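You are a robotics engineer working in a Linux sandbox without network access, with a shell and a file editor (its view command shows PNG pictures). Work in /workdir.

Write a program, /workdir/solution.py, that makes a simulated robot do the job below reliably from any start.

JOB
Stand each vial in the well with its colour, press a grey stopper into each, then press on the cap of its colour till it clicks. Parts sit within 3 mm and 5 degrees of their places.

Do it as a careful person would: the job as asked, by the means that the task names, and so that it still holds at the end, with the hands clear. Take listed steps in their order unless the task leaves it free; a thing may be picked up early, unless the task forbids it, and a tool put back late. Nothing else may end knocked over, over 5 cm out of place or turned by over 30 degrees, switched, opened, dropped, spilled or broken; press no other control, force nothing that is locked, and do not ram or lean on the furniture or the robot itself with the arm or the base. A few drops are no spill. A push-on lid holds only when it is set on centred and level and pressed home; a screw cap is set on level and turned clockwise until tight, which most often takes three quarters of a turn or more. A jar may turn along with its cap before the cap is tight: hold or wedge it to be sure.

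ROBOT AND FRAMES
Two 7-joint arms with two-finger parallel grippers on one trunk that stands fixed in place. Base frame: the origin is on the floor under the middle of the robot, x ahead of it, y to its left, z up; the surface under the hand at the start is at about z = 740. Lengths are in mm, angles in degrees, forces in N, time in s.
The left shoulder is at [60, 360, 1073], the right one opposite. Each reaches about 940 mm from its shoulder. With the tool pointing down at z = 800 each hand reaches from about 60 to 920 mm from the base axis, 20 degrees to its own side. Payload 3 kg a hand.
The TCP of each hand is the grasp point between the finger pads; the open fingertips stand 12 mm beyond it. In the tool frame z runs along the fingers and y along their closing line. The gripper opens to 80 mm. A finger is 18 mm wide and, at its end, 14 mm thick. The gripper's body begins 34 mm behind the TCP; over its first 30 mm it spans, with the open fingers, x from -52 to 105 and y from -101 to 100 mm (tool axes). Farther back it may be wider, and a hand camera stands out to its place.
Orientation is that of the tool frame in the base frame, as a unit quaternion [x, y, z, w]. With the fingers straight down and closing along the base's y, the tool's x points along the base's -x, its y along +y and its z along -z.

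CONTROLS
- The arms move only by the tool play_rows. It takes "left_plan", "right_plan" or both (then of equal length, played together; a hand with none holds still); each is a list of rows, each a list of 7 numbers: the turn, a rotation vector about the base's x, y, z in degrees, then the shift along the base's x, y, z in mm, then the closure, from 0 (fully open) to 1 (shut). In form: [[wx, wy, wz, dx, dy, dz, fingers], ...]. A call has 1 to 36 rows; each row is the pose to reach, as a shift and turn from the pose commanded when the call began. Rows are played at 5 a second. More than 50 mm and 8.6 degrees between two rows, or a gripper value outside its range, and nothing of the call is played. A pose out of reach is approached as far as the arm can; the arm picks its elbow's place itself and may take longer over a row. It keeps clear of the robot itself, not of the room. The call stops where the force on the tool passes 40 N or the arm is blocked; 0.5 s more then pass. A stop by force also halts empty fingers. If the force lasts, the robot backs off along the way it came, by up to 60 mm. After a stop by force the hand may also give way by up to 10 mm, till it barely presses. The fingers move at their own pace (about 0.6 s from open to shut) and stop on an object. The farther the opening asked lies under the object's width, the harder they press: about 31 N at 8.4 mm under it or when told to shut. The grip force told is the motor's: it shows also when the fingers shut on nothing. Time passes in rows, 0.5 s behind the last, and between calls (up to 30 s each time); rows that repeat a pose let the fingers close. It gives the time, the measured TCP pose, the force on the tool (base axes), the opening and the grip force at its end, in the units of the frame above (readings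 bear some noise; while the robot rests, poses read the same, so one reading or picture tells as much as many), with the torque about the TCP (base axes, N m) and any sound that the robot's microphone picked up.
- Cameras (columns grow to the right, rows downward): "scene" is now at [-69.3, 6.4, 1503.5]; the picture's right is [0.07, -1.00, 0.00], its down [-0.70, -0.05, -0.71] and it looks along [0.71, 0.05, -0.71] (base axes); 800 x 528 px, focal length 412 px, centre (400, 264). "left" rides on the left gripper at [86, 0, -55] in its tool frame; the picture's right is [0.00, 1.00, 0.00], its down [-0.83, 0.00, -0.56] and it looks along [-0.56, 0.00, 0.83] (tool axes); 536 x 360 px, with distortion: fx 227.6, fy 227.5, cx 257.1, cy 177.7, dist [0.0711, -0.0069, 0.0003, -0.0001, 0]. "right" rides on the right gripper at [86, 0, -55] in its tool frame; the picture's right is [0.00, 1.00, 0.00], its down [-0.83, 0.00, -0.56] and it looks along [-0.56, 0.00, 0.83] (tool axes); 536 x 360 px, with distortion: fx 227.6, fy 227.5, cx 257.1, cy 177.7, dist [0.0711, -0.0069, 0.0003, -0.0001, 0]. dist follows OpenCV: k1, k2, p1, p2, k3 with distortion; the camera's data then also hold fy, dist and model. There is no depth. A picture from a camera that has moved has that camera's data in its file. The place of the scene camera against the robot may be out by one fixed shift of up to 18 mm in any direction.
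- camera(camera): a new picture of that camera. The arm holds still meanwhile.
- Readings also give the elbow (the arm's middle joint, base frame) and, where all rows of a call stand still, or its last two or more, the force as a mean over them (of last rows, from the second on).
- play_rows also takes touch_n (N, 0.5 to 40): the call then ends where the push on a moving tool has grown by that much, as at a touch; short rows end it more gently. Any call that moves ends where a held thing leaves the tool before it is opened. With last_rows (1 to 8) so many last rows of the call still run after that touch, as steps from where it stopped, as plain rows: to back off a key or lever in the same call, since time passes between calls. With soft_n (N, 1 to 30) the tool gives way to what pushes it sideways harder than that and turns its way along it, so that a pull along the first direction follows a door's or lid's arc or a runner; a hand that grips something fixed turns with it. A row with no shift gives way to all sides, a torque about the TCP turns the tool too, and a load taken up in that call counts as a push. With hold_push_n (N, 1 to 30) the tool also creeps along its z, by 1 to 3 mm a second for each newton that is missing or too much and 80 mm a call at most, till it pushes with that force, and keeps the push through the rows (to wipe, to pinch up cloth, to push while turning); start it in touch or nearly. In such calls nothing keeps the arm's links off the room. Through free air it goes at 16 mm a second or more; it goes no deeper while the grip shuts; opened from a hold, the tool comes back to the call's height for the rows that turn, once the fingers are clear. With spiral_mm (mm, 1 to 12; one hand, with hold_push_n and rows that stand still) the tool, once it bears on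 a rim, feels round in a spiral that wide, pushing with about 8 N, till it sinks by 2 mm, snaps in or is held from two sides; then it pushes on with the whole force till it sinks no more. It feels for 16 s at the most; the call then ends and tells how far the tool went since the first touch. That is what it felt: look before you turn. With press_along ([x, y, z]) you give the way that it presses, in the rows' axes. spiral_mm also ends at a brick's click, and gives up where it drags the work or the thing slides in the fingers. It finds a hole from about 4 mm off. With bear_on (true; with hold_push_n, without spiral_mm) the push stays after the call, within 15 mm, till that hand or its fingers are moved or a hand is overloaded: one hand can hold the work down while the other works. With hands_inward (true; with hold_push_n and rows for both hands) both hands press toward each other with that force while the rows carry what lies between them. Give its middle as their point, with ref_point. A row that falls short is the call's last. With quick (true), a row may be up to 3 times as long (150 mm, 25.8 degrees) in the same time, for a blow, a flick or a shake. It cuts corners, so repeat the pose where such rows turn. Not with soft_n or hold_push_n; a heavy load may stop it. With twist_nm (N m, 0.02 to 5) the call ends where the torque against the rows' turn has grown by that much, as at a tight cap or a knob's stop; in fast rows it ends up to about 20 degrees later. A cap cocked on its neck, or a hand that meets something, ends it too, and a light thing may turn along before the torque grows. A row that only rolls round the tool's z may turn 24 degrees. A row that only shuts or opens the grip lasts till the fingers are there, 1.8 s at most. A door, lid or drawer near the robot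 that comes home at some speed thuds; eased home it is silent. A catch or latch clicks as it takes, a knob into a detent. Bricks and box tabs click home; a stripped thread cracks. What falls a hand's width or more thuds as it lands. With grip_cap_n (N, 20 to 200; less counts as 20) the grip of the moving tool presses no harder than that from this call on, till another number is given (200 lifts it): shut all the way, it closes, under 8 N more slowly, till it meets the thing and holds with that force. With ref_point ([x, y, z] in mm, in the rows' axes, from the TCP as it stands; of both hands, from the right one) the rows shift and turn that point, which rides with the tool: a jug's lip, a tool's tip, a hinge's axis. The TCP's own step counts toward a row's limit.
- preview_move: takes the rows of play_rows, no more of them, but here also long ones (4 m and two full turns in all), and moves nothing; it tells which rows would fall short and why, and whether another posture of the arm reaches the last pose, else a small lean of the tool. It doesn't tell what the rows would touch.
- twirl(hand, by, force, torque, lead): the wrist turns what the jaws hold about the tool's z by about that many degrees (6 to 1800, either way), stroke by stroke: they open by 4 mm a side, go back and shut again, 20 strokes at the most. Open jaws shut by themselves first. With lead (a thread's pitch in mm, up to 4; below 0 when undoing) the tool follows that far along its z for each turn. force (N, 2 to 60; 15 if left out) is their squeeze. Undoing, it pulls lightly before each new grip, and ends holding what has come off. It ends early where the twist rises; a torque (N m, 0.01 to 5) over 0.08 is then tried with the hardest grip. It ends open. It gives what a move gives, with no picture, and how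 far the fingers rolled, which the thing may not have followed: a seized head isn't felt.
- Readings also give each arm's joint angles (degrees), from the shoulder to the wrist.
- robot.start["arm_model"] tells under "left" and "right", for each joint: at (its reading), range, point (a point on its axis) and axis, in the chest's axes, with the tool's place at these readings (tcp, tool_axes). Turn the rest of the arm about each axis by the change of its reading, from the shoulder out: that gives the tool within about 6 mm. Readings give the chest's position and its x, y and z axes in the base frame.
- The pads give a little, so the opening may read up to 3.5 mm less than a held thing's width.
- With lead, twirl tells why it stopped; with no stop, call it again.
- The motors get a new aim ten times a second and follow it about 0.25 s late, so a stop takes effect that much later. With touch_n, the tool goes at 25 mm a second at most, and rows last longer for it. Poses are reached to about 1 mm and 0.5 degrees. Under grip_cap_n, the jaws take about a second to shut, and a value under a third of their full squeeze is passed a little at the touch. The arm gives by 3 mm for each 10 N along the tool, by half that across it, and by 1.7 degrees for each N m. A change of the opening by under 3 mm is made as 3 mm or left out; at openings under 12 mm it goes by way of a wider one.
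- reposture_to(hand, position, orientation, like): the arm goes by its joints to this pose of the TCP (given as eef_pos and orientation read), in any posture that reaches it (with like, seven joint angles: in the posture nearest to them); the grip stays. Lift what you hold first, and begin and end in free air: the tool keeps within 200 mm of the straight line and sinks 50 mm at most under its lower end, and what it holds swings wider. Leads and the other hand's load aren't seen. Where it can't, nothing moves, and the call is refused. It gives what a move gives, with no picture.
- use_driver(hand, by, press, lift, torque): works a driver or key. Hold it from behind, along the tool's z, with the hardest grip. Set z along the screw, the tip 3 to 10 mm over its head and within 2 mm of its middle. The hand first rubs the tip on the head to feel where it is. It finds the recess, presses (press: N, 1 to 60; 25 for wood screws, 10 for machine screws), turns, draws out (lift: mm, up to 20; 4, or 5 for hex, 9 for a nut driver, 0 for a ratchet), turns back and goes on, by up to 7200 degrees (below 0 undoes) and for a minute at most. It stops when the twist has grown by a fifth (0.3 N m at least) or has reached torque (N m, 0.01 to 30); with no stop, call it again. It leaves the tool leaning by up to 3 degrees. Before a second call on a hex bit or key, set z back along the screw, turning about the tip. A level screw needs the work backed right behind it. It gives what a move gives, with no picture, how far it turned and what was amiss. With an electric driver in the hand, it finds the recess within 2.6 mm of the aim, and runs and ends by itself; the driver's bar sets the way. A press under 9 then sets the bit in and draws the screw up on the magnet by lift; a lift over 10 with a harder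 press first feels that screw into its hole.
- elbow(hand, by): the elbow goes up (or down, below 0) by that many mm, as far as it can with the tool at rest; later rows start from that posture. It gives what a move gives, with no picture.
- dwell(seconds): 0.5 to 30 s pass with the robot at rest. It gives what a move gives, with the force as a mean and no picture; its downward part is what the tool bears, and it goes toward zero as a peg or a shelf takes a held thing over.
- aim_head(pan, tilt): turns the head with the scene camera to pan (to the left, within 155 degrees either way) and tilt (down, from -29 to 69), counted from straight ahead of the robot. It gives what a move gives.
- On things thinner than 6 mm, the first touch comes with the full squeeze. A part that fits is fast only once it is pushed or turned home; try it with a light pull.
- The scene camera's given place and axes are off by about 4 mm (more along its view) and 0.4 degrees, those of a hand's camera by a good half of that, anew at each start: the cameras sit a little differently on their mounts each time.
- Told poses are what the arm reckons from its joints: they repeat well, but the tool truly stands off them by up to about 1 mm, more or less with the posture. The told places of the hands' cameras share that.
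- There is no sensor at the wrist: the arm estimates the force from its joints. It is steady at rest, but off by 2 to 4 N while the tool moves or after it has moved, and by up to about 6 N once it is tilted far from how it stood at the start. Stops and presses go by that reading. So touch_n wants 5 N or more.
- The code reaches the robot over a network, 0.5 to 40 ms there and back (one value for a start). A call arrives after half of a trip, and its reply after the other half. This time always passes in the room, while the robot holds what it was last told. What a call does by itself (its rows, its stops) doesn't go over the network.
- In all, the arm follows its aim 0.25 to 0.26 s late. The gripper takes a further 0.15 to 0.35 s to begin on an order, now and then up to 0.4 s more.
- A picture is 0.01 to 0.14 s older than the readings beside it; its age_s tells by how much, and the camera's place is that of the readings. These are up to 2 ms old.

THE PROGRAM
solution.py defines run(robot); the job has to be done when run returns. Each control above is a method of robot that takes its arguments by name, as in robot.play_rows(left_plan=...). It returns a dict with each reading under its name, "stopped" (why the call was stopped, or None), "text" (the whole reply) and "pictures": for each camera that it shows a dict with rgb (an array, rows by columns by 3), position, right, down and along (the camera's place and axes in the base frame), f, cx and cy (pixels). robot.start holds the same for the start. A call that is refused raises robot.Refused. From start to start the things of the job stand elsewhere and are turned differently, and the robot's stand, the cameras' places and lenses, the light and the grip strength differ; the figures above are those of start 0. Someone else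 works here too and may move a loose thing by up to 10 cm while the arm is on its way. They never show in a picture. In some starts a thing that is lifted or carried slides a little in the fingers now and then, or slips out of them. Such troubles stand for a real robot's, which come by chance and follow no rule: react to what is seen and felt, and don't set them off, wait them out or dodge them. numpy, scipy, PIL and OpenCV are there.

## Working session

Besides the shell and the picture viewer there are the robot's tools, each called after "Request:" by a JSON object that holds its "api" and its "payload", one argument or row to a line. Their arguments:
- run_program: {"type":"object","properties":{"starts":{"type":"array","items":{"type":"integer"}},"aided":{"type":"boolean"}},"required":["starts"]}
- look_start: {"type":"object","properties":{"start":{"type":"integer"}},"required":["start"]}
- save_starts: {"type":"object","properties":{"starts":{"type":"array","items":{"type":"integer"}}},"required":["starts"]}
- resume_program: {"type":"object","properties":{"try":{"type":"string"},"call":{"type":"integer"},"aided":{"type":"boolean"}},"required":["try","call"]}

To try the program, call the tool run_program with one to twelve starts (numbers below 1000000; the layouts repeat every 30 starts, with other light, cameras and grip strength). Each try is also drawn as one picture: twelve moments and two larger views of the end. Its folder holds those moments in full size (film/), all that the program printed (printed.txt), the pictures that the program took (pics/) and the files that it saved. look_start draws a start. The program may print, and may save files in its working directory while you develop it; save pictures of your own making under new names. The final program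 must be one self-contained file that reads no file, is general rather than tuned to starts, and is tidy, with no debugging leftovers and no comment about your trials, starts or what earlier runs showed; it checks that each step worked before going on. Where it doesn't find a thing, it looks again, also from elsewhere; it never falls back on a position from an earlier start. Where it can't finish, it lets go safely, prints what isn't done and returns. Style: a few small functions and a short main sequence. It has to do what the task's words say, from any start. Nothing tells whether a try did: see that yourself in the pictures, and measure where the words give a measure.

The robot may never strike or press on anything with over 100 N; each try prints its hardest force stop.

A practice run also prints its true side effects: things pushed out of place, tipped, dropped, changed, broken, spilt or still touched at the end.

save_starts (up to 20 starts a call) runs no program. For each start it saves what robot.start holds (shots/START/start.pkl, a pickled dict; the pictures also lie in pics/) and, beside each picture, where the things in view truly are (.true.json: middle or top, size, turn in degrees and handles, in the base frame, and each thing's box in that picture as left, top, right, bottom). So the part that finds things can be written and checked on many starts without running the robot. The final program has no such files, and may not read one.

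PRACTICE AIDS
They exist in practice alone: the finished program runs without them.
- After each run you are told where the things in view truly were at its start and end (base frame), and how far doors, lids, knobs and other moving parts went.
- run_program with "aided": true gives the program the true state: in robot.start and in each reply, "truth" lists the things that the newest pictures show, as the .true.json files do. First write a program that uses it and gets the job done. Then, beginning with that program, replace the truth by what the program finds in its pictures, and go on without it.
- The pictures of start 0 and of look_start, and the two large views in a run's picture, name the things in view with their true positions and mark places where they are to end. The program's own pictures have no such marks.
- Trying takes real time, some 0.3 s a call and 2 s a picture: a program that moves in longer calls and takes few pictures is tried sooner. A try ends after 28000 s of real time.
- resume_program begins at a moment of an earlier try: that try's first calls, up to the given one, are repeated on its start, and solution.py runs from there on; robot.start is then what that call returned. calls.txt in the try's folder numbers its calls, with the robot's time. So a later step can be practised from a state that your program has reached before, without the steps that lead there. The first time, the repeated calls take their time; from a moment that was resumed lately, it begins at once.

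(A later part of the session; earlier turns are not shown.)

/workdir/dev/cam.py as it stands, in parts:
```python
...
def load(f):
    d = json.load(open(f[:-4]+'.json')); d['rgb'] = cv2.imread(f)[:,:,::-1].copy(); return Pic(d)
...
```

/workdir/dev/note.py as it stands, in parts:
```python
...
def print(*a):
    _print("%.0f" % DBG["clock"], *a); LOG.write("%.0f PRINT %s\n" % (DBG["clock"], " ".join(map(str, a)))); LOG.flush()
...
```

```bash
cd /workdir && for k in vial stopper cap; do echo -n "$k: "; cat runs/01[3456]_*/notes.txt runs/020_*/notes.txt | grep " insert .* $k left" | sed 's/.* left \([-0-9.]*\) .*/\1/' | sort -n | awk '{a[NR]=$1} END{print NR, a[1],a[2],a[3],"|",a[int(NR*.1)],a[int(NR*.5)],a[int(NR*.9)],"|",a[NR-5],a[NR-4],a[NR-3],a[NR-2],a[NR-1],a[NR]}'; done; grep -l spiral runs/01[3-7]_*/notes.txt runs/020*/notes.txt; grep -A2 -B3 spiral runs/01[3-7]_*/notes.txt | cut -c1-260; for d in runs/018_* runs/019_*; do awk -v d=$d 'NR>1 && $2-p>14 && $4=="play_rows" && q!="camera" {print d, $0, $2-p} {p=$2;q=$4}' $d/calls.txt; done
```

```text
vial: 250 -2.0 -2.0 -2.0 | -0.8 -0.1 0.5 | 0.7 0.7 0.9 0.9 0.9 0.9
stopper: 398 -1.0 -1.0 -1.0 | 0.8 2.8 12.4 | 13.3 13.5 13.6 13.8 15.9 16.0
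cap: 210 -2.0 -2.0 -1.9 | -1.5 -1.0 0.4 | 4.7 4.7 5.2 5.2 9.0 10.0
runs/013_start14/notes.txt
runs/013_start21/notes.txt
runs/013_start23/notes.txt
runs/013_start6/notes.txt
runs/014_start10/notes.txt
runs/015_start1/notes.txt
runs/017_start56/notes.txt
runs/013_start14/notes.txt-518 play r n9 [733.3 -61.6 871.5] l0 y90 w27.9 off[-0.2  0.9 -0.2] F[0.2 0.3 1.5] j[ 14  47  14  78 -12  55 -60] {'touch_n': 9}  
runs/013_start14/notes.txt-520 play r n9 [734.4 -62.3 871.4] l0 y90 w27.9 off[ 0.9  0.2 16.7] F[0.8 0.  0. ] j[ 14  48  14  77 -12  57 -60] {'touch_n': 8}  stopped in row 5 (right hand): the force on the tool changed
runs/013_start14/notes.txt-520 insert grey stopper left 11.7 lateral [0.9 0.2]
runs/013_start14/notes.txt:537 play r n2 [738.3 -64.3 872.4] l0 y90 w27.9 off[ 3.9 -2.   1. ] F[-1.6  2.7  7.2] j[ 13  48  14  76 -12  57 -61] {'hold_push_n': 9, 'spiral_mm': 5, 'press_along': [0, 0, -1]}  
runs/013_start14/notes.txt-537 insert grey stopper left 12.7 lateral [ 4.8 -1.7]
runs/013_start14/notes.txt-538 play r n2 [738.5 -66.2 907.2] l0 y90 w27.9 off[ 0.2 -1.9 -4.5] F[ 1.1  0.1 -1.5] j[ 13  46  14  76 -12  60 -61]   
--
runs/013_start14/notes.txt-541 play r n9 [732.1 -61.6 871.4] l0 y90 w27.9 off[-0.4  0.2 -0.3] F[0.4 0.4 1.8] j[ 14  47  14  79 -12  56 -60] {'touch_n': 9}  
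runs/013_start14/notes.txt-543 play r n9 [732.5 -61.4 871.4] l0 y90 w27.9 off[-0.   0.4 16.7] F[0.7 0.3 1.8] j[ 14  47  14  78 -12  56 -60] {'touch_n': 8}  stopped in row 5 (right hand): the force on the tool changed
runs/013_start14/notes.txt-543 insert grey stopper left 11.7 lateral [-0.   0.4]
runs/013_start14/notes.txt:560 play r n2 [737.3 -60.8 872.6] l0 y90 w27.9 off[4.8 0.6 1.2] F[-2.8  0.3  5.6] j[ 14  48  14  76 -12  57 -60] {'hold_push_n': 9, 'spiral_mm': 5, 'press_along': [0, 0, -1]}  
runs/013_start14/notes.txt-560 insert grey stopper left 12.9 lateral [4.7 1. ]
runs/013_start14/notes.txt-561 play r n2 [738.  -61.8 907.7] l0 y90 w27.9 off[ 0.7 -1.  -4. ] F[ 1.6  0.8 -1. ] j[ 13  46  15  76 -12  60 -61]   
--
runs/013_start14/notes.txt-564 play r n8 [732.1 -62.4 872.5] l0 y90 w27.9 off[-0.5 -0.6 -0.1] F[1.4 0.5 0.9] j[ 13  47  14  78 -12  56 -60] {'touch_n': 9}  
runs/013_start14/notes.txt-566 play r n9 [733.9 -61.2 871.3] l1 y90 w27.9 off[ 1.3  0.6 15.7] F[1.3 0.3 0.1] j[ 14  48  14  78 -13  55 -59] {'touch_n': 8}  stopped in row 6 (right hand): the force on the tool changed
runs/013_start14/notes.txt-566 insert grey stopper left 10.7 lateral [1.4 0.6]
runs/013_start14/notes.txt:583 play r n2 [737.4 -57.8 872.5] l0 y90 w27.9 off[3.5 3.4 1.2] F[-2.5 -0.9  5.8] j[ 14  49  14  76 -13  57 -60] {'hold_push_n': 9, 'spiral_mm': 5, 'press_along': [0, 0, -1]}  
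runs/013_start14/notes.txt-583 insert grey stopper left 11.9 lateral [4.8 4. ]
runs/013_start14/notes.txt-584 play r n2 [737.3 -58.4 907.7] l0 y90 w27.9 off[-0.1 -0.6 -4.9] F[ 0.3  0.4 -0.9] j[ 14  46  15  76 -12  60 -60]   
--
runs/013_start14/notes.txt-663 play r n8 [733.8 -61.3 872.2] l0 y30 w27.9 off[-0.1  1.2  0.3] F[1.2 1.  1.1] j[ 13  48  15  78 -13  56   1] {'touch_n': 9}  
runs/013_start14/notes.txt-664 play r n9 [734.4 -62.  871.4] l0 y30 w27.9 off[ 0.5  0.5 16.5] F[1.3 0.8 0.5] j[ 13  48  15  78 -14  56   1] {'touch_n': 8}  stopped in row 5 (right hand): the force on the tool changed
runs/013_start14/notes.txt-664 insert grey stopper left 11.5 lateral [0.6 0.5]
runs/013_start14/notes.txt:682 play r n2 [739.7 -61.5 872.3] l0 y30 w27.9 off[5.3 0.5 0.9] F[-2.9  1.8 10. ] j[ 13  49  15  76 -13  56   0] {'hold_push_n': 9, 'spiral_mm': 5, 'press_along': [0, 0, -1]}  
runs/013_start14/notes.txt-682 insert grey stopper left 12.4 lateral [5.9 1.1]
runs/013_start14/notes.txt-683 play r n2 [740.2 -63.  907.1] l0 y30 w27.9 off[ 0.5 -1.5 -4.8] F[ 0.5  1.8 -1.2] j[ 13  46  15  76 -12  60   0]    TEXT ["right joints allow a turn about the tool's z of: [130.0, -220.0]"]
--
runs/013_start14/notes.txt-686 play r n9 [733.7 -60.8 871.9] l0 y30 w27.9 off[-0.2 -0.  -0.1] F[1.1 0.4 0.9] j[ 14  48  14  77 -13  57   1] {'touch_n': 9}  
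runs/013_start14/notes.txt-687 play r n9 [734.4 -60.2 871.6] l0 y30 w27.9 off[ 0.5  0.6 16.6] F[ 1.5 -0.5  1.3] j[ 13  48  14  78 -13  56   0] {'touch_n': 8}  stopped in row 5 (right hand): the force on the tool changed
runs/013_start14/notes.txt-687 insert grey stopper left 11.6 lateral [0.6 0.6]
runs/013_start14/notes.txt:704 play r n2 [739.1 -60.7 872.2] l0 y30 w27.9 off[ 4.7 -0.5  0.6] F[-2.1  3.2  8.2] j[ 14  49  14  76 -12  57   0] {'hold_push_n': 9, 'spiral_mm': 5, 'press_along': [0, 0, -1]}  
runs/013_start14/notes.txt-704 insert grey stopper left 12.2 lateral [5.2 0.1]
runs/013_start14/notes.txt-705 play r n2 [739.2 -61.9 906.8] l0 y30 w27.9 off[ 0.1 -1.2 -5.2] F[ 1.4  0.1 -2. ] j[ 14  46  14  76 -12  60   0]    TEXT ["right joints allow a turn about the tool's z of: [130.0, -220.0]"]
--
runs/013_start14/notes.txt-708 play r n8 [733.8 -60.9 872.8] l0 y30 w27.9 off[ 0.2 -0.   0.9] F[0.4 0.  1.1] j[ 14  47  14  78 -12  56   0] {'touch_n': 9}  
runs/013_start14/notes.txt-710 play r n9 [734.3 -60.3 871.4] l0 y30 w27.9 off[ 0.7  0.6 16.5] F[ 2.3 -0.3  0.3] j[ 14  48  14  78 -12  55   1] {'touch_n': 8}  stopped in row 5 (right hand): the force on the tool changed
runs/013_start14/notes.txt-710 insert grey stopper left 11.5 lateral [0.8 0.6]
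runs/013_start14/notes.txt:727 play r n2 [734.6 -65.3 872.1] l0 y30 w27.9 off[ 0.3 -5.   0.7] F[1.7 3.9 7. ] j[ 14  47  13  79 -12  55   0] {'hold_push_n': 9, 'spiral_mm': 5, 'press_along': [0, 0, -1]}  
runs/013_start14/notes.txt-727 insert grey stopper left 12.2 lateral [ 1.  -4.4]
runs/013_start14/notes.txt-728 play r n2 [734.5 -67.5 907.2] l0 y30 w27.9 off[-0.1 -2.2 -4.7] F[ 1.2  0.9 -1. ] j[ 13  44  14  78 -11  59   0]    TEXT ["right joints allow a turn about the tool's z of: [130.0, -220.0]"]
--
runs/013_start14/notes.txt-809 play r n8 [734.  -59.8 872. ] l0 y30 w27.9 off[0.1 1.4 0.4] F[-0.5 -0.6  0.5] j[ 11  48  18  78 -16  56   2] {'touch_n': 9}  
runs/013_start14/notes.txt-810 play r n9 [734.7 -61.5 870.8] l0 y30 w27.9 off[ 0.8 -0.3 16.2] F[-0.1 -0.1  0.8] j[ 11  49  18  77 -16  57   2] {'touch_n': 8}  stopped in row 5 (right hand): the force on the tool changed
runs/013_start14/notes.txt-810 insert grey stopper left 11.2 lateral [ 0.7 -0.4]
runs/013_start14/notes.txt:827 play r n2 [735.6 -66.5 872.1] l1 y30 w27.9 off[ 0.9 -5.   1.3] F[-0.8  3.5  6.6] j[ 10  48  18  78 -15  56   1] {'hold_push_n': 9, 'spiral_mm': 5, 'press_along': [0, 0, -1]}  
runs/013_start14/notes.txt-827 insert grey stopper left 12.5 lateral [ 1.7 -5.2]
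runs/013_start14/notes.txt-828 play r n2 [734.7 -68.3 906.6] l0 y30 w27.9 off[-0.9 -1.8 -5. ] F[ 0.8 -0.2 -1.1] j[ 10  45  18  78 -14  59   0]    TEXT ["right joints allow a turn about the tool's z of: [130.0, -220.0]"]
--
runs/013_start14/notes.txt-831 play r n8 [735.3 -62.7 872.5] l0 y30 w27.9 off[ 0.5 -0.8  0.8] F[ 0.2 -0.1 -0.2] j[ 12  48  17  77 -15  57   1] {'touch_n': 9}  
runs/013_start14/notes.txt-833 play r n9 [734.4 -61.1 870.7] l0 y30 w27.9 off[-0.4  0.8 16. ] F[ 0.8 -1.3  0.5] j[ 12  48  17  77 -15  57   2] {'touch_n': 8}  stopped in row 5 (right hand): the force on the tool changed
runs/013_start14/notes.txt-833 insert grey stopper left 11.0 lateral [-0.4  0.8]
runs/013_start14/notes.txt:850 play r n2 [738.9 -63.6 871.9] l0 y30 w27.9 off[ 4.5 -2.5  1.2] F[-2.7  3.1  7.2] j[ 12  49  16  77 -14  57   1] {'hold_push_n': 9, 'spiral_mm': 5, 'press_along': [0, 0, -1]}  
runs/013_start14/notes.txt-850 insert grey stopper left 12.2 lateral [ 4.1 -1.6]
runs/013_start14/notes.txt-851 play r n2 [739.3 -65.3 907. ] l0 y30 w27.9 off[ 0.4 -1.7 -4.7] F[ 1.5 -1.4 -1.4] j[ 11  46  17  76 -14  60   1]   
--
runs/013_start14/notes.txt-854 play r n9 [734.2 -61.4 871.4] l0 y30 w27.9 off[ 0.1  0.1 -0.3] F[0.6 0.3 1. ] j[ 12  48  16  78 -14  56   1] {'touch_n': 9}  
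runs/013_start14/notes.txt-856 play r n9 [734.9 -61.  870.9] l0 y30 w27.9 off[ 0.8  0.5 16.2] F[-0.2  0.4  0.4] j[ 12  48  16  78 -14  56   2] {'touch_n': 8}  stopped in row 5 (right hand): the force on the tool changed
runs/013_start14/notes.txt-856 insert grey stopper left 11.2 lateral [0.9 0.5]
runs/013_start14/notes.txt:873 play r n2 [732.1 -66.5 872. ] l0 y30 w27.9 off[-2.8 -5.5  1.1] F[3.7 3.1 6.8] j[ 12  47  16  80 -14  55   1] {'hold_push_n': 9, 'spiral_mm': 5, 'press_along': [0, 0, -1]}  
runs/013_start14/notes.txt-873 insert grey stopper left 12.3 lateral [-2. -5.]
runs/013_start14/notes.txt-874 play r n2 [730.6 -68.4 906.5] l0 y30 w27.9 off[-1.5 -1.9 -5.2] F[ 1.   0.  -1.1] j[ 12  44  16  79 -13  59   1]    TEXT ["right joints allow a turn about the tool's z of: [130.0, -230.0]"]
--
runs/013_start14/notes.txt-952 play r n8 [734.4 -61.5 872.7] l0 y30 w27.9 off[-0.7  0.4  0. ] F[ 1.5 -0.3  1.8] j[ 10  49  19  77 -17  57   2] {'touch_n': 9}  
runs/013_start14/notes.txt-953 play r n9 [735.7 -61.5 871.8] l0 y30 w27.9 off[ 0.6  0.4 16.1] F[ 0.6 -0.4  2. ] j[ 10  49  19  77 -17  57   2] {'touch_n': 8}  stopped in row 5 (right hand): the force on the tool changed
runs/013_start14/notes.txt-953 insert grey stopper left 11.1 lateral [0.6 0.5]
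runs/013_start14/notes.txt:970 play r n2 [733.5 -66.  873. ] l0 y30 w27.9 off[-2.2 -4.5  1.2] F[1.9 2.2 5.9] j[ 10  48  18  79 -16  55   2] {'hold_push_n': 9, 'spiral_mm': 5, 'press_along': [0, 0, -1]}  
runs/013_start14/notes.txt-970 insert grey stopper left 12.3 lateral [-1.5 -4. ]
runs/013_start14/notes.txt-971 play r n2 [732.1 -67.8 907. ] l0 y30 w27.9 off[-1.4 -1.8 -5.7] F[-0.4 -0.9 -1.1] j[ 10  45  19  79 -15  59   1]    TEXT ["right joints allow a turn about the tool's z of: [130.0, -230.0]"]
--
runs/013_start14/notes.txt-974 play r n9 [735.1 -60.9 872.7] l0 y30 w27.9 off[0.4 0.5 0. ] F[-0.2  0.3  0.2] j[ 11  48  18  77 -16  57   2] {'touch_n': 9}  
runs/013_start14/notes.txt-976 play r n9 [735.2 -61.6 871.6] l0 y30 w27.9 off[ 0.5 -0.2 15.9] F[0.2 0.1 0. ] j[ 11  48  18  78 -16  56   2] {'touch_n': 8}  stopped in row 6 (right hand): the force on the tool changed
runs/013_start14/notes.txt-976 insert grey stopper left 10.9 lateral [ 0.5 -0.2]
runs/013_start14/notes.txt:993 play r n2 [733.8 -66.4 873. ] l1 y30 w27.9 off[-1.4 -4.8  1.4] F[2.9 0.7 6.4] j[ 10  47  18  79 -15  55   1] {'hold_push_n': 9, 'spiral_mm': 5, 'press_along': [0, 0, -1]}  
runs/013_start14/notes.txt-993 insert grey stopper left 12.3 lateral [-0.8 -4.9]
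runs/013_start14/notes.txt-994 play r n2 [732.4 -67.8 907.3] l0 y30 w27.9 off[-1.4 -1.4 -5.4] F[ 0.7  0.2 -2.2] j[ 10  44  18  79 -15  59   1]    TEXT ["right joints allow a turn about the tool's z of: [130.0, -220.0]"]
--
runs/013_start14/notes.txt-997 play r n9 [734.3 -61.5 871.7] l0 y30 w27.9 off[-0.3 -0.6 -0.9] F[ 0.1 -0.2 -0.1] j[ 11  48  17  78 -15  56   2] {'touch_n': 9}  
runs/013_start14/notes.txt-999 play r n9 [734.9 -60.  871.7] l0 y30 w27.9 off[ 0.3  0.9 16.1] F[ 0.  -0.6  0.6] j[ 12  48  17  77 -15  56   2] {'touch_n': 8}  stopped in row 5 (right hand): the force on the tool changed
runs/013_start14/notes.txt-999 insert grey stopper left 11.1 lateral [0.3 0.9]
runs/013_start14/notes.txt:1016 play r n2 [735.8 -65.4 872.9] l0 y30 w27.9 off[ 0.9 -5.4  1.2] F[0.9 2.1 5.9] j[ 11  48  17  78 -15  56   1] {'hold_push_n': 9, 'spiral_mm': 5, 'press_along': [0, 0, -1]}  
runs/013_start14/notes.txt-1016 insert grey stopper left 12.3 lateral [ 1.3 -4.5]
runs/013_start14/notes.txt-1017 play r n2 [735.1 -67.8 907.7] l0 y30 w27.9 off[-0.7 -2.4 -4.9] F[ 0.8  0.8 -0.8] j[ 11  45  17  78 -14  59   0]    TEXT ["right joints allow a turn about the tool's z of: [130.0, -220.0]"]
--
runs/013_start14/notes.txt-1092 play r n9 [733.8 -62.  871.1] l0 y30 w27.9 off[-0.6 -0.2 -0.4] F[ 1.5  0.3 -0.2] j[  9  49  20  78 -18  57   3] {'touch_n': 9}  
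runs/013_start14/notes.txt-1094 play r n9 [735.5 -61.6 870.9] l0 y30 w27.9 off[ 1.1  0.2 16.4] F[ 0.6 -0.3  0.2] j[  9  49  20  77 -18  57   3] {'touch_n': 8}  stopped in row 5 (right hand): the force on the tool changed
runs/013_start14/notes.txt-1094 insert grey stopper left 11.4 lateral [1.  0.2]
runs/013_start14/notes.txt:1111 play r n2 [738.1 -65.3 872. ] l0 y30 w27.9 off[ 2.6 -3.7  1.1] F[-0.3  3.6  7.6] j[  9  49  19  77 -17  57   2] {'hold_push_n': 9, 'spiral_mm': 5, 'press_along': [0, 0, -1]}  
runs/013_start14/notes.txt-1111 insert grey stopper left 12.5 lateral [ 3.7 -3.4]
runs/013_start14/notes.txt-1112 play r n2 [738.  -67.5 906.7] l0 y30 w27.9 off[-0.1 -2.2 -4.8] F[-0.1  0.4  0.1] j[  9  46  20  76 -16  60   1]    TEXT ["right joints allow a turn about the tool's z of: [130.0, -220.0]"]
--
runs/013_start14/notes.txt-1116 play r n8 [734.6 -61.9 871.9] l0 y30 w27.9 off[ 0.7 -0.5  0.3] F[-0.2  0.3  2. ] j[ 10  49  19  77 -17  57   2] {'touch_n': 9}  
runs/013_start14/notes.txt-1117 play r n9 [734.1 -60.7 870.7] l0 y30 w27.9 off[ 0.2  0.7 16.1] F[ 0.8 -1.   0. ] j[ 10  49  19  78 -17  57   2] {'touch_n': 8}  stopped in row 6 (right hand): the force on the tool changed
runs/013_start14/notes.txt-1117 insert grey stopper left 11.1 lateral [0.2 0.7]
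runs/013_start14/notes.txt:1134 play r n2 [738.1 -63.1 872.2] l0 y30 w27.9 off[ 4.  -2.4  1.5] F[-2.3  0.9  8.1] j[ 10  49  18  77 -16  57   2] {'hold_push_n': 9, 'spiral_mm': 5, 'press_along': [0, 0, -1]}  
runs/013_start14/notes.txt-1134 insert grey stopper left 12.6 lateral [ 4.3 -1.7]
runs/013_start14/notes.txt-1135 play r n2 [738.9 -65.5 907.4] l0 y30 w27.9 off[ 0.8 -2.4 -4.2] F[ 0.3 -0.1 -2.1] j[ 10  46  19  76 -16  60   1]   
--
runs/013_start14/notes.txt-1138 play r n8 [733.  -61.8 873.9] l0 y30 w27.6 off[-0.3 -0.2 -0.5] F[ 0.4 -0.3  0.5] j[ 11  48  18  78 -16  56   2] {'touch_n': 9}  
runs/013_start14/notes.txt-1140 play r n9 [734.3 -61.8 873.3] l0 y30 w27.6 off[ 1.  -0.2 15.9] F[-0.3  0.   1.2] j[ 11  48  18  77 -16  57   2] {'touch_n': 8}  stopped in row 4 (right hand): the force on the tool changed
runs/013_start14/notes.txt-1140 insert grey stopper left 10.9 lateral [ 1.  -0.1]
runs/013_start14/notes.txt:1157 play r n2 [735.  -66.6 874.4] l1 y30 w27.6 off[ 0.7 -4.8  1.1] F[-0.2  2.3  5.9] j[ 10  48  18  78 -15  56   1] {'hold_push_n': 9, 'spiral_mm': 5, 'press_along': [0, 0, -1]}  
runs/013_start14/notes.txt-1157 insert grey stopper left 12.0 lateral [ 1.7 -4.8]
runs/013_start14/notes.txt-1158 play r n2 [734.5 -68.8 909.9] l0 y30 w27.6 off[-0.5 -2.2 -4.5] F[ 0.7  0.  -1.6] j[ 10  45  18  78 -14  60   1]    TEXT ["right joints allow a turn about the tool's z of: [130.0, -220.0]"]
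--
runs/013_start21/notes.txt-288 play r n8 [728.2   7.2 872.8] l0 y90 w28.1 off[-0.  -0.9  0.3] F[-0.7 -1.5  1.5] j[ 30  52  -2  68   2  60 -62] {'touch_n': 9}  
runs/013_start21/notes.txt-290 play r n9 [729.    9.2 871.2] l0 y90 w28.1 off[ 0.8  1.1 15.7] F[-0.4 -1.   0.5] j[ 31  53  -4  67   3  60 -62] {'touch_n': 8}  stopped in row 6 (right hand): the force on the tool changed
runs/013_start21/notes.txt-290 insert grey stopper left 10.7 lateral [0.8 1.1]
runs/013_start21/notes.txt:307 play r n2 [733.7   9.1 872.4] l0 y90 w28.1 off[ 4.7 -0.1  1.2] F[-3.9  0.2  8.4] j[ 30  54  -3  65   3  61 -62] {'hold_push_n': 9, 'spiral_mm': 5, 'press_along': [0, 0, -1]}  
< truncated lines 120-603 >
...ed cap left 13.0 lateral [5.5 4.1]
runs/017_start56/notes.txt-550 play r n2 [649.4 -60.7 905.2] l0 y74 w38.4 off[ 0.2 -1.6 -4. ] F[-0.2  0.6 -0.7] j[ 21  30   7 101  -5  49 -45]   
--
runs/017_start56/notes.txt-554 play r n7 [643.3 -63.8 874.6] l0 y75 w38.4 off[ 0.  -0.   0.2] F[-0.6  1.1  0.5] j[ 20  32   7 103  -5  45 -45] {'touch_n': 9}  
runs/017_start56/notes.txt-556 play r n12 [644.4 -63.6 869.2] l0 y75 w38.4 off[ 1.1  0.2 16.8] F[-0.6  0.9  0.9] j[ 20  33   7 103  -6  44 -45] {'touch_n': 8}  stopped in row 7 (right hand): the force on the tool changed
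runs/017_start56/notes.txt-556 insert red cap left 11.8 lateral [1.1 0.1]
runs/017_start56/notes.txt:573 play r n2 [648.2 -63.5 869.9] l0 y75 w38.2 off[3.8 0.1 0.7] F[-3.   2.2  7. ] j[ 20  34   8 102  -6  45 -45] {'hold_push_n': 9, 'spiral_mm': 5, 'press_along': [0, 0, -1]}  
runs/017_start56/notes.txt-573 insert red cap left 12.5 lateral [4.9 0.3]
runs/017_start56/notes.txt-574 play r n2 [649.  -64.8 905.2] l0 y75 w38.2 off[ 0.8 -1.3 -4.2] F[-0.7  1.2  0.8] j[ 20  30   8 102  -5  48 -45]   
--
runs/017_start56/notes.txt-653 play r n8 [644.7 -64.6 874.1] l0 y15 w38.2 off[-0.3  0.3 -0.2] F[-0.8  1.4  0.5] j[ 20  32   7 103  -6  44  15] {'touch_n': 9}  
runs/017_start56/notes.txt-655 play r n11 [646.4 -64.5 869. ] l0 y15 w38.2 off[ 1.4  0.4 16.7] F[0.2 1.4 1.2] j[ 20  33   7 102  -6  45  15] {'touch_n': 8}  stopped in row 6 (right hand): the force on the tool changed
runs/017_start56/notes.txt-655 insert red cap left 11.7 lateral [1.4 0.4]
runs/017_start56/notes.txt:672 play r n2 [651.  -63.1 869.8] l0 y15 w38.2 off[4.6 1.4 0.8] F[-3.6  2.2  7.4] j[ 20  34   7 101  -6  46  15] {'hold_push_n': 9, 'spiral_mm': 5, 'press_along': [0, 0, -1]}  
runs/017_start56/notes.txt-672 insert red cap left 12.5 lateral [6.  1.8]
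runs/017_start56/notes.txt-673 play r n2 [651.9 -64.7 905.2] l0 y15 w38.2 off[ 0.9 -1.6 -4.1] F[ 0.   0.1 -0.1] j[ 20  31   8 101  -5  50  15]   
--
runs/017_start56/notes.txt-677 play r n8 [644.7 -62.7 874.5] l0 y15 w38.2 off[ 0.1  0.3 -0. ] F[ 0.2  0.7 -0.2] j[ 20  32   8 103  -6  44  15] {'touch_n': 9}  
runs/017_start56/notes.txt-679 play r n11 [644.4 -62.7 869.5] l0 y14 w38.2 off[-0.2  0.3 17. ] F[-0.8  0.7  0.9] j[ 21  33   7 103  -6  44  16] {'touch_n': 8}  stopped in row 6 (right hand): the force on the tool changed
runs/017_start56/notes.txt-679 insert red cap left 12.0 lateral [-0.2  0.3]
runs/017_start56/notes.txt:696 play r n2 [642.3 -65.  869.1] l0 y15 w38.1 off[-2.1 -2.3 -0.4] F[-0.1  3.2  9.1] j[ 20  32   7 104  -6  43  16] {'hold_push_n': 9, 'spiral_mm': 5, 'press_along': [0, 0, -1]}  
runs/017_start56/notes.txt-696 insert red cap left 11.6 lateral [-2.3 -1.9]
runs/017_start56/notes.txt-697 play r n2 [642.1 -66.9 904.6] l0 y15 w38.1 off[-0.2 -1.9 -4.9] F[ 0.1  0.9 -0.5] j[ 20  29   8 104  -5  47  15]    TEXT ["right joints allow a turn about the tool's z of: [140.0, -250.0]"]
--
runs/017_start56/notes.txt-700 play r n8 [645.2 -63.3 873.7] l0 y15 w38.1 off[-0.  -0.1 -0.2] F[-1.   0.7  0.3] j[ 20  33   7 102  -6  45  15] {'touch_n': 9}  
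runs/017_start56/notes.txt-702 play r n11 [645.8 -63.  868.7] l0 y15 w38.1 off[ 0.6  0.2 16.8] F[-0.2  1.3  0.3] j[ 20  33   7 103  -6  44  16] {'touch_n': 8}  stopped in row 6 (right hand): the force on the tool changed
runs/017_start56/notes.txt-702 insert red cap left 11.8 lateral [0.6 0.2]
runs/017_start56/notes.txt:719 play r n2 [648.2 -57.9 870. ] l0 y15 w37.8 off[2.4 5.1 1.3] F[-2.2 -1.1  8.9] j[ 21  34   7 101  -6  45  16] {'hold_push_n': 9, 'spiral_mm': 5, 'press_along': [0, 0, -1]}  
runs/017_start56/notes.txt-719 insert red cap left 13.1 lateral [3.  5.3]
runs/017_start56/notes.txt-720 play r n2 [648.  -57.4 904.6] l0 y15 w37.8 off[-0.2  0.5 -4.3] F[0.1 1.2 0.1] j[ 20  30   8 101  -5  48  16]   
--
runs/017_start56/notes.txt-763 play r n8 [645.2 -64.  876.1] l10 y15 w38.5 off[-0.2  0.5 -0.3] F[-1.   0.7  0.6] j[20 37  7 93 -2 60 13] {'touch_n': 9}  
runs/017_start56/notes.txt-765 play r n11 [646.3 -63.9 870.3] l10 y15 w38.5 off[ 0.9  0.6 15.9] F[-0.2  0.2  1.1] j[21 38  7 92 -2 60 13] {'touch_n': 8}  stopped in row 7 (right hand): the force on the tool changed
runs/017_start56/notes.txt-765 insert red cap left 10.9 lateral [0.8 0.6]
runs/017_start56/notes.txt:782 play r n2 [650.9 -61.6 871.6] l10 y15 w38.5 off[4.6 2.3 1.3] F[-1.8 -0.3  7.8] j[21 39  7 91 -2 61 13] {'hold_push_n': 9, 'spiral_mm': 5, 'press_along': [0, 0, -1]}  
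runs/017_start56/notes.txt-782 insert red cap left 12.2 lateral [5.4 2.9]
runs/017_start56/notes.txt-783 play r n2 [650.9 -62.  907.3] l10 y15 w38.5 off[ 0.  -0.4 -4.1] F[-0.8  1.   0.8] j[20 36  7 90 -2 64 13]   
--
runs/017_start56/notes.txt-786 play r n7 [645.8 -64.  876.5] l10 y15 w38.5 off[ 0.5 -0.3 -0.1] F[-0.2  1.   0.6] j[21 37  7 92 -3 61 13] {'touch_n': 9}  
runs/017_start56/notes.txt-788 play r n11 [646.1 -62.8 870.4] l10 y15 w38.5 off[ 0.8  0.9 15.8] F[0.1 0.6 2.1] j[21 38  7 93 -3 59 13] {'touch_n': 8}  stopped in row 7 (right hand): the force on the tool changed
runs/017_start56/notes.txt-788 insert red cap left 10.8 lateral [0.8 0.9]
runs/017_start56/notes.txt:805 play r n2 [646.9 -68.1 871.6] l9 y15 w38.5 off[ 0.8 -5.3  1.2] F[-0.2  3.6  8.1] j[20 37  7 94 -2 59 12] {'hold_push_n': 9, 'spiral_mm': 5, 'press_along': [0, 0, -1]}  
runs/017_start56/notes.txt-805 insert red cap left 12.0 lateral [ 1.6 -4.3]
runs/017_start56/notes.txt-806 play r n2 [645.4 -71.3 906.4] l10 y15 w38.5 off[-1.5 -3.2 -5.2] F[ 0.5  1.1 -0.1] j[20 34  7 93 -2 63 12]    TEXT ["right joints allow a turn about the tool's z of: [120.0, -240.0]"]
--
runs/017_start56/notes.txt-810 play r n8 [646.5 -62.4 876.1] l10 y15 w38.5 off[ 0.2  0.4 -0.4] F[-1.2  1.4  0.6] j[20 37  7 92 -3 60 13] {'touch_n': 9}  
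runs/017_start56/notes.txt-812 play r n11 [646.4 -62.8 870.4] l10 y15 w38.5 off[ 0.1  0.  15.9] F[-0.6  1.8  1.5] j[21 38  7 92 -3 60 13] {'touch_n': 8}  stopped in row 7 (right hand): the force on the tool changed
runs/017_start56/notes.txt-812 insert red cap left 10.9 lateral [ 0.1 -0. ]
runs/017_start56/notes.txt:829 play r n2 [645.3 -67.2 871.8] l10 y15 w38.5 off[-1.1 -4.4  1.4] F[2.5 3.3 8.6] j[20 37  7 94 -3 59 12] {'hold_push_n': 9, 'spiral_mm': 5, 'press_along': [0, 0, -1]}  
runs/017_start56/notes.txt-829 insert red cap left 12.3 lateral [-1.  -4.4]
runs/017_start56/notes.txt-830 play r n2 [643.5 -69.6 906.5] l10 y15 w38.5 off[-1.8 -2.4 -5. ] F[0.2 1.6 0.7] j[20 34  7 93 -2 63 12]    TEXT ["right joints allow a turn about the tool's z of: [120.0, -250.0]"]
--
runs/017_start56/notes.txt-875 play r n7 [646.4 -63.9 877.6] l10 y15 w37.6 off[ 0.2 -0.   0.2] F[0.3 0.2 0.4] j[20 37  7 92 -3 60 13] {'touch_n': 9}  
runs/017_start56/notes.txt-877 play r n12 [646.6 -63.6 870.7] l10 y15 w37.6 off[ 0.4  0.3 15.3] F[0.7 0.5 1.3] j[20 38  7 92 -3 60 13] {'touch_n': 8}  stopped in row 8 (right hand): the force on the tool changed
runs/017_start56/notes.txt-877 insert red cap left 10.3 lateral [0.4 0.3]
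runs/017_start56/notes.txt:894 play r n2 [651.  -65.9 872.1] l10 y14 w37.6 off[ 4.4 -2.3  1.4] F[-4.3  1.8  8.7] j[20 38  7 91 -2 60 13] {'hold_push_n': 9, 'spiral_mm': 5, 'press_along': [0, 0, -1]}  
runs/017_start56/notes.txt-894 insert red cap left 11.7 lateral [ 4.8 -2. ]
runs/017_start56/notes.txt-895 play r n2 [651.3 -68.5 908. ] l10 y14 w37.6 off[ 0.3 -2.6 -4.4] F[1.4 2.  0.8] j[20 35  7 91 -2 64 13]    TEXT ["right joints allow a turn about the tool's z of: [120.0, -240.0]"]
--
runs/017_start56/notes.txt-898 play r n8 [645.6 -63.3 877.9] l10 y15 w37.6 off[ 0.1 -0.6  0.5] F[0.2 0.9 1.4] j[20 37  7 92 -3 60 13] {'touch_n': 9}  
runs/017_start56/notes.txt-901 play r n12 [646.2 -62.  870.5] l10 y15 w37.6 off[ 0.7  0.7 15.1] F[ 1.  -0.3  2.3] j[21 38  7 92 -3 60 13] {'touch_n': 8}  stopped in row 8 (right hand): the force on the tool changed
runs/017_start56/notes.txt-901 insert red cap left 10.1 lateral [0.7 0.7]
runs/017_start56/notes.txt:918 play r n2 [648.6 -66.7 872. ] l10 y15 w37.6 off[ 2.4 -4.7  1.5] F[-2.5  5.  10.6] j[20 38  7 92 -2 60 12] {'hold_push_n': 9, 'spiral_mm': 5, 'press_along': [0, 0, -1]}  
runs/017_start56/notes.txt-918 insert red cap left 11.6 lateral [ 3.1 -3.9]
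runs/017_start56/notes.txt-919 play r n2 [648.6 -70.  907.9] l10 y15 w37.6 off[ 0.  -3.3 -4.5] F[-0.3  2.1  1.8] j[20 34  7 92 -2 64 12]    TEXT ["right joints allow a turn about the tool's z of: [120.0, -240.0]"]
--
runs/017_start56/notes.txt-922 play r n7 [646.4 -62.7 877.9] l10 y15 w37.6 off[0.2 0.4 0.5] F[0.2 0.8 0.1] j[20 37  7 92 -3 61 13] {'touch_n': 9}  
runs/017_start56/notes.txt-924 play r n12 [646.8 -63.2 870.6] l10 y15 w37.6 off[ 0.6 -0.1 15.2] F[0.3 1.6 1.3] j[20 38  7 92 -3 60 13] {'touch_n': 8}  stopped in row 8 (right hand): the force on the tool changed
runs/017_start56/notes.txt-924 insert red cap left 10.2 lateral [ 0.6 -0.1]
runs/017_start56/notes.txt:942 play r n2 [648.7 -67.2 872.1] l10 y15 w37.6 off[ 1.9 -4.   1.5] F[-1.2  3.2  7.4] j[20 38  7 92 -3 60 12] {'hold_push_n': 9, 'spiral_mm': 5, 'press_along': [0, 0, -1]}  
runs/017_start56/notes.txt-942 insert red cap left 11.7 lateral [ 2.5 -4.1]
runs/017_start56/notes.txt-942 play r n2 [648.7 -70.2 908. ] l10 y15 w37.6 off[ 0.  -3.  -4.4] F[0.5 1.2 0.4] j[20 35  7 91 -3 64 12]    TEXT ["right joints allow a turn about the tool's z of: [120.0, -240.0]"]
--
runs/017_start56/notes.txt-986 play r n8 [646.6 -62.6 876.2] l10 y15 w37.6 off[0.  1.  0.1] F[1.2 0.8 1.7] j[21 38  7 92 -2 61 13] {'touch_n': 9}  
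runs/017_start56/notes.txt-988 play r n12 [647.1 -63.7 869.9] l10 y15 w37.6 off[ 0.5 -0.1 15.8] F[0.5 0.9 2.7] j[21 38  7 92 -2 60 13] {'touch_n': 8}  stopped in row 7 (right hand): the force on the tool changed
runs/017_start56/notes.txt-988 insert red cap left 10.8 lateral [ 0.5 -0.1]
runs/017_start56/notes.txt:1005 play r n2 [649.5 -67.9 871.2] l10 y15 w37.6 off[ 2.4 -4.2  1.3] F[-1.9  4.   9.6] j[20 38  7 92 -2 60 12] {'hold_push_n': 9, 'spiral_mm': 5, 'press_along': [0, 0, -1]}  
runs/017_start56/notes.txt-1005 insert red cap left 12.1 lateral [ 2.9 -4.2]
runs/017_start56/notes.txt-1006 play r n2 [649.2 -70.8 906.6] l10 y15 w37.6 off[-0.3 -2.9 -4.5] F[-0.2  2.   1.2] j[20 35  7 92 -2 64 12]    TEXT ["right joints allow a turn about the tool's z of: [120.0, -240.0]"]
--
runs/017_start56/notes.txt-1010 play r n8 [646.1 -62.  875.3] l10 y15 w37.6 off[-0.   0.6 -0.8] F[0.  2.3 2.4] j[21 37  7 92 -3 60 13] {'touch_n': 9}  
runs/017_start56/notes.txt-1012 play r n11 [646.9 -62.4 869.7] l10 y15 w37.6 off[ 0.8  0.2 15.6] F[0.2 0.8 0.5] j[21 38  7 92 -3 60 13] {'touch_n': 8}  stopped in row 7 (right hand): the force on the tool changed
runs/017_start56/notes.txt-1012 insert red cap left 10.6 lateral [0.7 0.2]
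runs/017_start56/notes.txt:1029 play r n2 [650.3 -63.5 870.7] l10 y15 w37.6 off[ 3.4 -1.1  1. ] F[-4.   1.2  8. ] j[20 39  7 91 -2 61 12] {'hold_push_n': 9, 'spiral_mm': 5, 'press_along': [0, 0, -1]}  
runs/017_start56/notes.txt-1029 insert red cap left 11.6 lateral [ 4.1 -0.9]
runs/017_start56/notes.txt-1030 play r n2 [650.6 -65.3 907.7] l10 y15 w37.6 off[ 0.3 -1.8 -3.4] F[-0.1  0.2  1. ] j[20 35  7 91 -2 64 12]   
--
runs/017_start56/notes.txt-1034 play r n7 [646.4 -62.8 875.2] l10 y15 w37.6 off[ 0.3  0.3 -0.9] F[-0.4  1.3  1.8] j[20 38  7 92 -2 60 13] {'touch_n': 9}  
runs/017_start56/notes.txt-1036 play r n11 [646.6 -63.1 869.9] l10 y15 w37.6 off[ 0.5  0.  15.8] F[0.3 0.6 0.8] j[20 38  7 92 -3 60 13] {'touch_n': 8}  stopped in row 8 (right hand): the force on the tool changed
runs/017_start56/notes.txt-1036 insert red cap left 10.8 lateral [0.5 0.1]
runs/017_start56/notes.txt:1053 play r n2 [650.4 -65.6 871.7] l10 y15 w37.6 off[ 3.8 -2.5  1.8] F[-2.2  3.1  7.8] j[20 38  7 91 -3 60 12] {'hold_push_n': 9, 'spiral_mm': 5, 'press_along': [0, 0, -1]}  
runs/017_start56/notes.txt-1053 insert red cap left 12.6 lateral [ 4.3 -2.5]
runs/017_start56/notes.txt-1054 play r n2 [650.8 -67.8 906.2] l10 y15 w37.6 off[ 0.4 -2.2 -4.9] F[0.1 0.7 0.7] j[20 35  7 91 -3 64 12]    TEXT ["right joints allow a turn about the tool's z of: [120.0, -240.0]"]
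--
runs/017_start56/notes.txt-1102 play r n7 [646.2 -62.4 881.4] l10 y15 w37.5 off[0.7 0.4 0.4] F[1.3 1.6 2. ] j[21 37  7 92 -2 61 13] {'touch_n': 9}  
runs/017_start56/notes.txt-1104 play r n12 [645.4 -62.5 875.1] l10 y15 w37.5 off[-0.1  0.3 16.1] F[-0.1 -0.3  2.6] j[21 37  7 92 -2 60 13] {'touch_n': 8}  stopped in row 7 (right hand): the force on the tool changed
runs/017_start56/notes.txt-1104 insert red cap left 11.1 lateral [-0.1  0.3]
runs/017_start56/notes.txt:1121 play r n2 [646.6 -68.1 876.7] l10 y15 w37.5 off[ 1.2 -5.6  1.6] F[-0.1  4.2  8.3] j[20 37  7 93 -2 60 12] {'hold_push_n': 9, 'spiral_mm': 5, 'press_along': [0, 0, -1]}  
runs/017_start56/notes.txt-1121 insert red cap left 12.7 lateral [ 1.1 -5.2]
runs/017_start56/notes.txt-1122 play r n2 [645.9 -70.4 911.9] l10 y15 w37.5 off[-0.7 -2.3 -4.1] F[0.4 1.  1.9] j[20 34  7 92 -2 64 12]   
--
runs/017_start56/notes.txt-1125 play r n7 [646.5 -62.9 881.1] l10 y15 w37.5 off[-0.2 -0.   0.1] F[0.1 1.8 0.8] j[21 37  7 92 -2 61 13] {'touch_n': 9}  
runs/017_start56/notes.txt-1127 play r n12 [647.3 -62.5 875. ] l10 y15 w37.5 off[ 0.6  0.4 16. ] F[0.7 0.4 3.2] j[21 38  7 92 -2 61 13] {'touch_n': 8}  stopped in row 7 (right hand): the force on the tool changed
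runs/017_start56/notes.txt-1127 insert red cap left 11.0 lateral [0.6 0.4]
runs/017_start56/notes.txt:1144 play r n2 [645.8 -67.2 876.7] l10 y15 w37.5 off[-1.5 -4.7  1.7] F[1.7 3.8 8.7] j[20 37  7 93 -2 60 12] {'hold_push_n': 9, 'spiral_mm': 5, 'press_along': [0, 0, -1]}  
runs/017_start56/notes.txt-1144 insert red cap left 12.7 lateral [-0.9 -4.2]
runs/017_start56/notes.txt-1145 play r n2 [644.  -68.7 910.9] l10 y15 w37.5 off[-1.8 -1.5 -5.1] F[-0.8  0.4  1.3] j[20 34  7 93 -2 64 12]    TEXT ["right joints allow a turn about the tool's z of: [120.0, -250.0]"]
--
runs/017_start56/notes.txt-1149 play r n7 [647.  -62.1 881.4] l10 y15 w37.5 off[0.4 0.3 0.4] F[0.3 1.9 2.1] j[21 37  7 92 -2 61 13] {'touch_n': 9}  
runs/017_start56/notes.txt-1151 play r n12 [646.7 -62.4 875.2] l10 y15 w37.5 off[ 0.1 -0.  16.2] F[0.  1.8 2.3] j[21 38  7 92 -2 60 13] {'touch_n': 8}  stopped in row 8 (right hand): the force on the tool changed
runs/017_start56/notes.txt-1151 insert red cap left 11.2 lateral [0.1 0. ]
runs/017_start56/notes.txt:1168 play r n2 [647.1 -67.7 876.6] l10 y15 w37.5 off[ 0.4 -5.3  1.4] F[0.2 3.9 8.1] j[20 37  7 93 -2 60 12] {'hold_push_n': 9, 'spiral_mm': 5, 'press_along': [0, 0, -1]}  
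runs/017_start56/notes.txt-1168 insert red cap left 12.6 lateral [ 0.5 -5.2]
runs/017_start56/notes.txt-1169 play r n2 [646.2 -70.6 911.6] l10 y15 w37.5 off[-0.9 -2.9 -4.4] F[-0.1  1.4  1.2] j[20 34  7 92 -2 64 12]    TEXT ["right joints allow a turn about the tool's z of: [120.0, -240.0]"]
runs/019_start4211 130 264.2 s play_rows 17.2
```

```bash
cd /workdir && sed -n '/def see_vial/,/# ---.* handling/p;/def aim/,/def clear_block/p' src/f_job.py
```

```text
    def see_vial(self, view, colour):
        """Corrects the block's pose; gives how well a vial shows in this well, and how far off its middle."""
        rings = view.without([self.scene.seat(*step).hull(2) for step in self.scene.fitted])
        block = refind_block(self.scene.block, [rings]) or find_block([rings])
        if not block:
            raise Trouble("the block is no longer where it was")
        note("block", self.scene.block, block)
        self.scene.block = block
        vial = self.scene.seat("vial", colour)
        seen = vial.at(fit(outline_of(vial), vial.pose, [view], SLIDE, (3, 2, 1.2, 1)))
        note("vial", vial, seen, score(seen, [view]))
        return score(seen, [view]), seen.pose.p - vial.pose.p

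    # ------------------------------------------------------------ handling
    def aim(self, view, kind, colour):
        """Measures a seat from nearby: the well, or the vial in it."""
        value, offset = self.see_vial(view, colour)
        seat = self.scene.seat(kind, colour)
        return seat.at(moved(seat.pose, offset)) if kind != "vial" and value > FAIR else seat

    def insert(self, hand, hold, kind, colour):
        """Lowers the held part into its seat and lets go; where it catches, it is felt in."""
        def proud():
            note("insert", hand, seat, tool, hand.carried().pose.p[2] - seat.pose.p[2])
            return hand.carried().pose.p[2] - seat.pose.p[2]
        tool = self.tool_for(hand, hold, self.scene.seat(kind, colour))
        for _ in range(3):
            hand.travel(self.scene, moved(tool, Z * AIMING))
            view = hand.look()
            hand.measure_held(view)
            seat = self.aim(view.without([hand.carried().hull(2)]), kind, colour)
            before, tool = tool, self.tool_for(hand, hold, seat, 1)
            if apart(before, tool) > 15:
                continue
            if not hand.feel(moved(tool, Z * ENTRY[kind]), 5, 9):
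                hand.feel(moved(tool, -Z * 12), 2, 8)
            if proud() > SEATED[kind]:
                hand.feel_round()
            if -9 < proud() <= SEATED[kind]:
                hand.release(hold.width)
                self.scene.fitted.add((kind, colour))
                return seat
            hand.rise(tool.p[2] + AIMING)
        raise Trouble(f"the {hand.held} does not go in")

    def press(self, hand, seat):
        """Presses on the seated part with the shut fingertips, till it clicks."""
        hand.grip(0)
        tip = TIP * [np.clip(-15 * hand.pose.R[2, 0], -1, 1), 1, 1]
        tool = Pose(seat.pose.p + Z * DRUMS[seat.kind][-1][2] - hand.pose.R @ tip, hand.pose.R)
        for force, depth in ((26, 16), (34, 21)):
            hand.follow(between(hand.pose, moved(tool, Z * 6), 10))
            hand.push(moved(tool, -Z * depth), force)
            if "snap" in hand.sounds:
                return
        raise Trouble(f"the {seat} did not click")

    def finish(self, hand, seat, colour):
        """From just above a seated part: checks a vial, presses a stopper or a cap home."""
        if seat.kind == "vial":
            hand.rise(HOVER + 8)
            value, offset = self.see_vial(hand.look(), colour)
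            if value < FAIR or np.linalg.norm(offset) > 3:
                raise Trouble(f"the {colour} vial does not stand in its well")
        else:
            self.press(hand, seat)
        self.done.add((seat.kind, colour))
        hand.rise(HOVER + 8)

    def return_to(self, kind, colour):
        """Goes back to a part that sits on its seat, but is not finished."""
        scene, seat = copy(self.scene), self.scene.seat(kind, colour)
        scene.fitted = scene.fitted - {(kind, colour)}
        options = grasps(scene, seat, self.poses(), range(-30, 31, 10))
        if not options:
            raise Trouble(f"the {seat} on its seat is out of reach")
        _, hold, tool = options[0]
        hand = self.take_turn(hold.side)
        hand.opening, hand.sounds = hold.width + PLAY, ""
        hand.travel(self.scene, moved(tool, Z * AIMING))
        self.finish(hand, self.aim(hand.look(), kind, colour), colour)

    def fit_next(self, kind):
        """Fits the easiest part of this kind, or else puts one where it can be fitted from."""
        scene = self.scene

        def planner(part, colour):
            return plan_fitting(scene, part, scene.seat(kind, colour), self.poses())
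        pairs = [(part, colour) for colour in COLOURS if (kind, colour) not in scene.fitted
                 for part in scene.loose if str(part) == str(scene.seat(kind, colour))]
        costs = {pair: plan.cost for pair in pairs for plan in [planner(*pair)] if plan}
        if not costs:
            if not any(self.stage(*pair) for pair in pairs):
                raise Trouble(f"no loose {kind} is in sight and within reach")
            return
        part, colour = min(costs, key=costs.get)
        plan = self.pick(part, partial(planner, part, colour))
        if plan:
            hand = self.hands[plan.hold.side]
            seat = self.insert(hand, plan.hold, kind, colour)
            hand.rise(hand.pose.p[2] + 22)
            self.finish(hand, seat, colour)

    def clear_block(self):
```

```bash
cd /workdir; for k in stopper cap; do echo -n "$k: "; cat runs/01[456]_*/notes.txt runs/020_*/notes.txt | grep " insert .* $k left" | sed 's/.* left \([-0-9.]*\) .*/\1/' | sort -n | uniq -c | awk '{b=int($2+20)-20; h[b]+=$1} END{for(i=-3;i<17;i++) if(h[i]) printf "%d:%d ",i,h[i]; print ""}'; done; grep -h -B1 -A1 spiral runs/014_start10/notes.txt runs/015_start1/notes.txt | cut -c1-110; grep -E "insert .* cap left ([2-9]|1[0-9])\." runs/01[456]_*/notes.txt | cut -c1-120 | uniq
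```

```text
stopper: -1:6 0:32 1:72 2:72 3:18 4:4 
cap: -2:79 -1:95 0:12 1:2 3:2 4:10 5:2 9:1 10:1 
258 insert blue cap left 9.0 lateral [ 0.2 -0.7]
265 play l n2 [598.2  44.3 856.2] l1 y-0 w38.7 off[ -0.2   2.  -10.8] F[0.9 0.2 0. ] j[ 17  30  14 111 -11  39
265 insert blue cap left -1.8 lateral [-0.   1.3]
--
330 insert green cap left 10.0 lateral [ 0.7 -0. ]
333 play r n2 [ 753.3 -119.7  858.6] l10 y30 w37.7 off[ -0.1  -1.1 -10.2] F[-1.9  0.   2.3] j[ -3  47  26  89 
333 insert green cap left -0.2 lateral [ 0.5 -1.1]
runs/014_start10/notes.txt:258 insert blue cap left 9.0 lateral [ 0.2 -0.7]
runs/014_start4/notes.txt:285 insert red cap left 4.5 lateral [-0.3  0.7]
runs/015_start0/notes.txt:258 insert green cap left 3.6 lateral [0.7 0.1]
runs/015_start0/notes.txt:288 insert blue cap left 4.3 lateral [0.4 0.1]
runs/015_start1/notes.txt:330 insert green cap left 10.0 lateral [ 0.7 -0. ]
runs/015_start11/notes.txt:336 insert red cap left 4.1 lateral [0.8 0.1]
runs/015_start20/notes.txt:260 insert green cap left 4.7 lateral [0.3 0.3]
runs/015_start8/notes.txt:303 insert red cap left 4.1 lateral [0.4 0.7]
runs/016_start5/notes.txt:273 insert red cap left 5.2 lateral [0.1 0.8]
```

```bash
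cd /workdir && python3 - <<'EOF'
from PIL import Image, ImageDraw
import glob, json, numpy as np, os
fs=sorted(glob.glob('runs/019_start4216/pics/*_right.json'))
print(' '.join(os.path.basename(f)[:3]+str(np.round(json.load(open(f))['position']).astype(int).tolist()).replace(' ','') for f in fs))
EOF
awk '$4=="camera"{printf "%s@%s ",$1,$2}' runs/019_start4216/calls.txt
```

```text
000[440,-341,1133] 003[379,-261,1006] 006[609,-381,1081] 010[633,-168,1085] 055[748,-105,914] 064[745,-229,922] 071[744,-231,918] 074[717,-430,942] 081[724,-213,966] 094[658,-445,942] 101[725,-137,965] 113[942,-332,967] 115[941,-262,966] 129[380,-260,1008] 133[609,-381,1081] 136[633,-168,1084] 140[695,-248,1075] 143[517,-495,1034] 146[370,-191,1080] 151[940,-336,966] 153[943,-266,966] 160[379,-260,1006] 163[608,-380,1082] 166[635,-168,1084] 170[696,-247,1074] 173[518,-495,1034] 176[370,-189,1081] 181[932,-200,961] 183[930,-270,961] 185[941,-336,965] 187[943,-266,964] 194[380,-260,1007] 197[608,-381,1080] 200[633,-168,1085] 204[696,-247,1074] 207[517,-495,1035] 210[371,-191,1080] 215[941,-337,966] 217[937,-406,966] 230[380,-261,1007] 233[608,-380,1081] 236[633,-168,1084] 240[666,-352,941] 246[665,4,965] 257[681,-434,942] 259[662,-365,942] 266[662,-152,966] 276[760,-293,927] 283[659,1,950] 293[704,-301,926] 300[723,-145,951]
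2@1.6 3@1.6 5@3.5 6@3.5 8@5.3 9@5.3 12@27.0 18@36.4 24@45.4 26@49.4 28@50.5 30@52.5 36@63.1 42@72.2 45@81.9 52@92.5 58@101.4 60@105.1 66@117.6 76@135.7 82@148.4 92@169.1 94@170.0 105@193.9 106@193.9 108@196.0 109@196.0 111@197.9 112@198.0 114@209.9 115@209.9 117@213.7 118@213.7 120@216.0 121@216.0 125@243.6 127@244.7 132@265.0 133@265.1 135@267.6 136@267.6 138@270.1 139@270.1 141@281.6 142@281.6 144@285.4 145@285.4 147@287.5 148@287.5 152@312.6 154@313.6 156@316.9 158@317.9 163@336.8 164@336.9 166@339.4 167@339.4 169@341.9 170@341.9 172@354.3 173@354.3 175@358.2 176@358.2 178@360.5 179@360.5 183@384.9 185@385.9 196@409.2 197@409.2 199@411.7 200@411.8 202@414.2 203@414.3 206@424.8 212@438.0 222@457.5 224@458.6 230@472.2 240@490.4 246@503.6 256@522.2 262@534.2 
```

```bash
cd /workdir && python3 - <<'EOF'
from PIL import Image, ImageDraw
ids=['006','113','115','133','151','153','181','183','185','215','217','233']
S=Image.new('RGB',(3*500,4*336))
for k,i in enumerate(ids):
    im=Image.open(f'runs/019_start4216/pics/{i}_right.png').convert('RGB').resize((500,336))
    ImageDraw.Draw(im).text((4,4),i,fill='yellow')
    S.paste(im,(k%3*500,k//3*336))
S.save('/tmp/a.png')
EOF
```

```text
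(no output)
```

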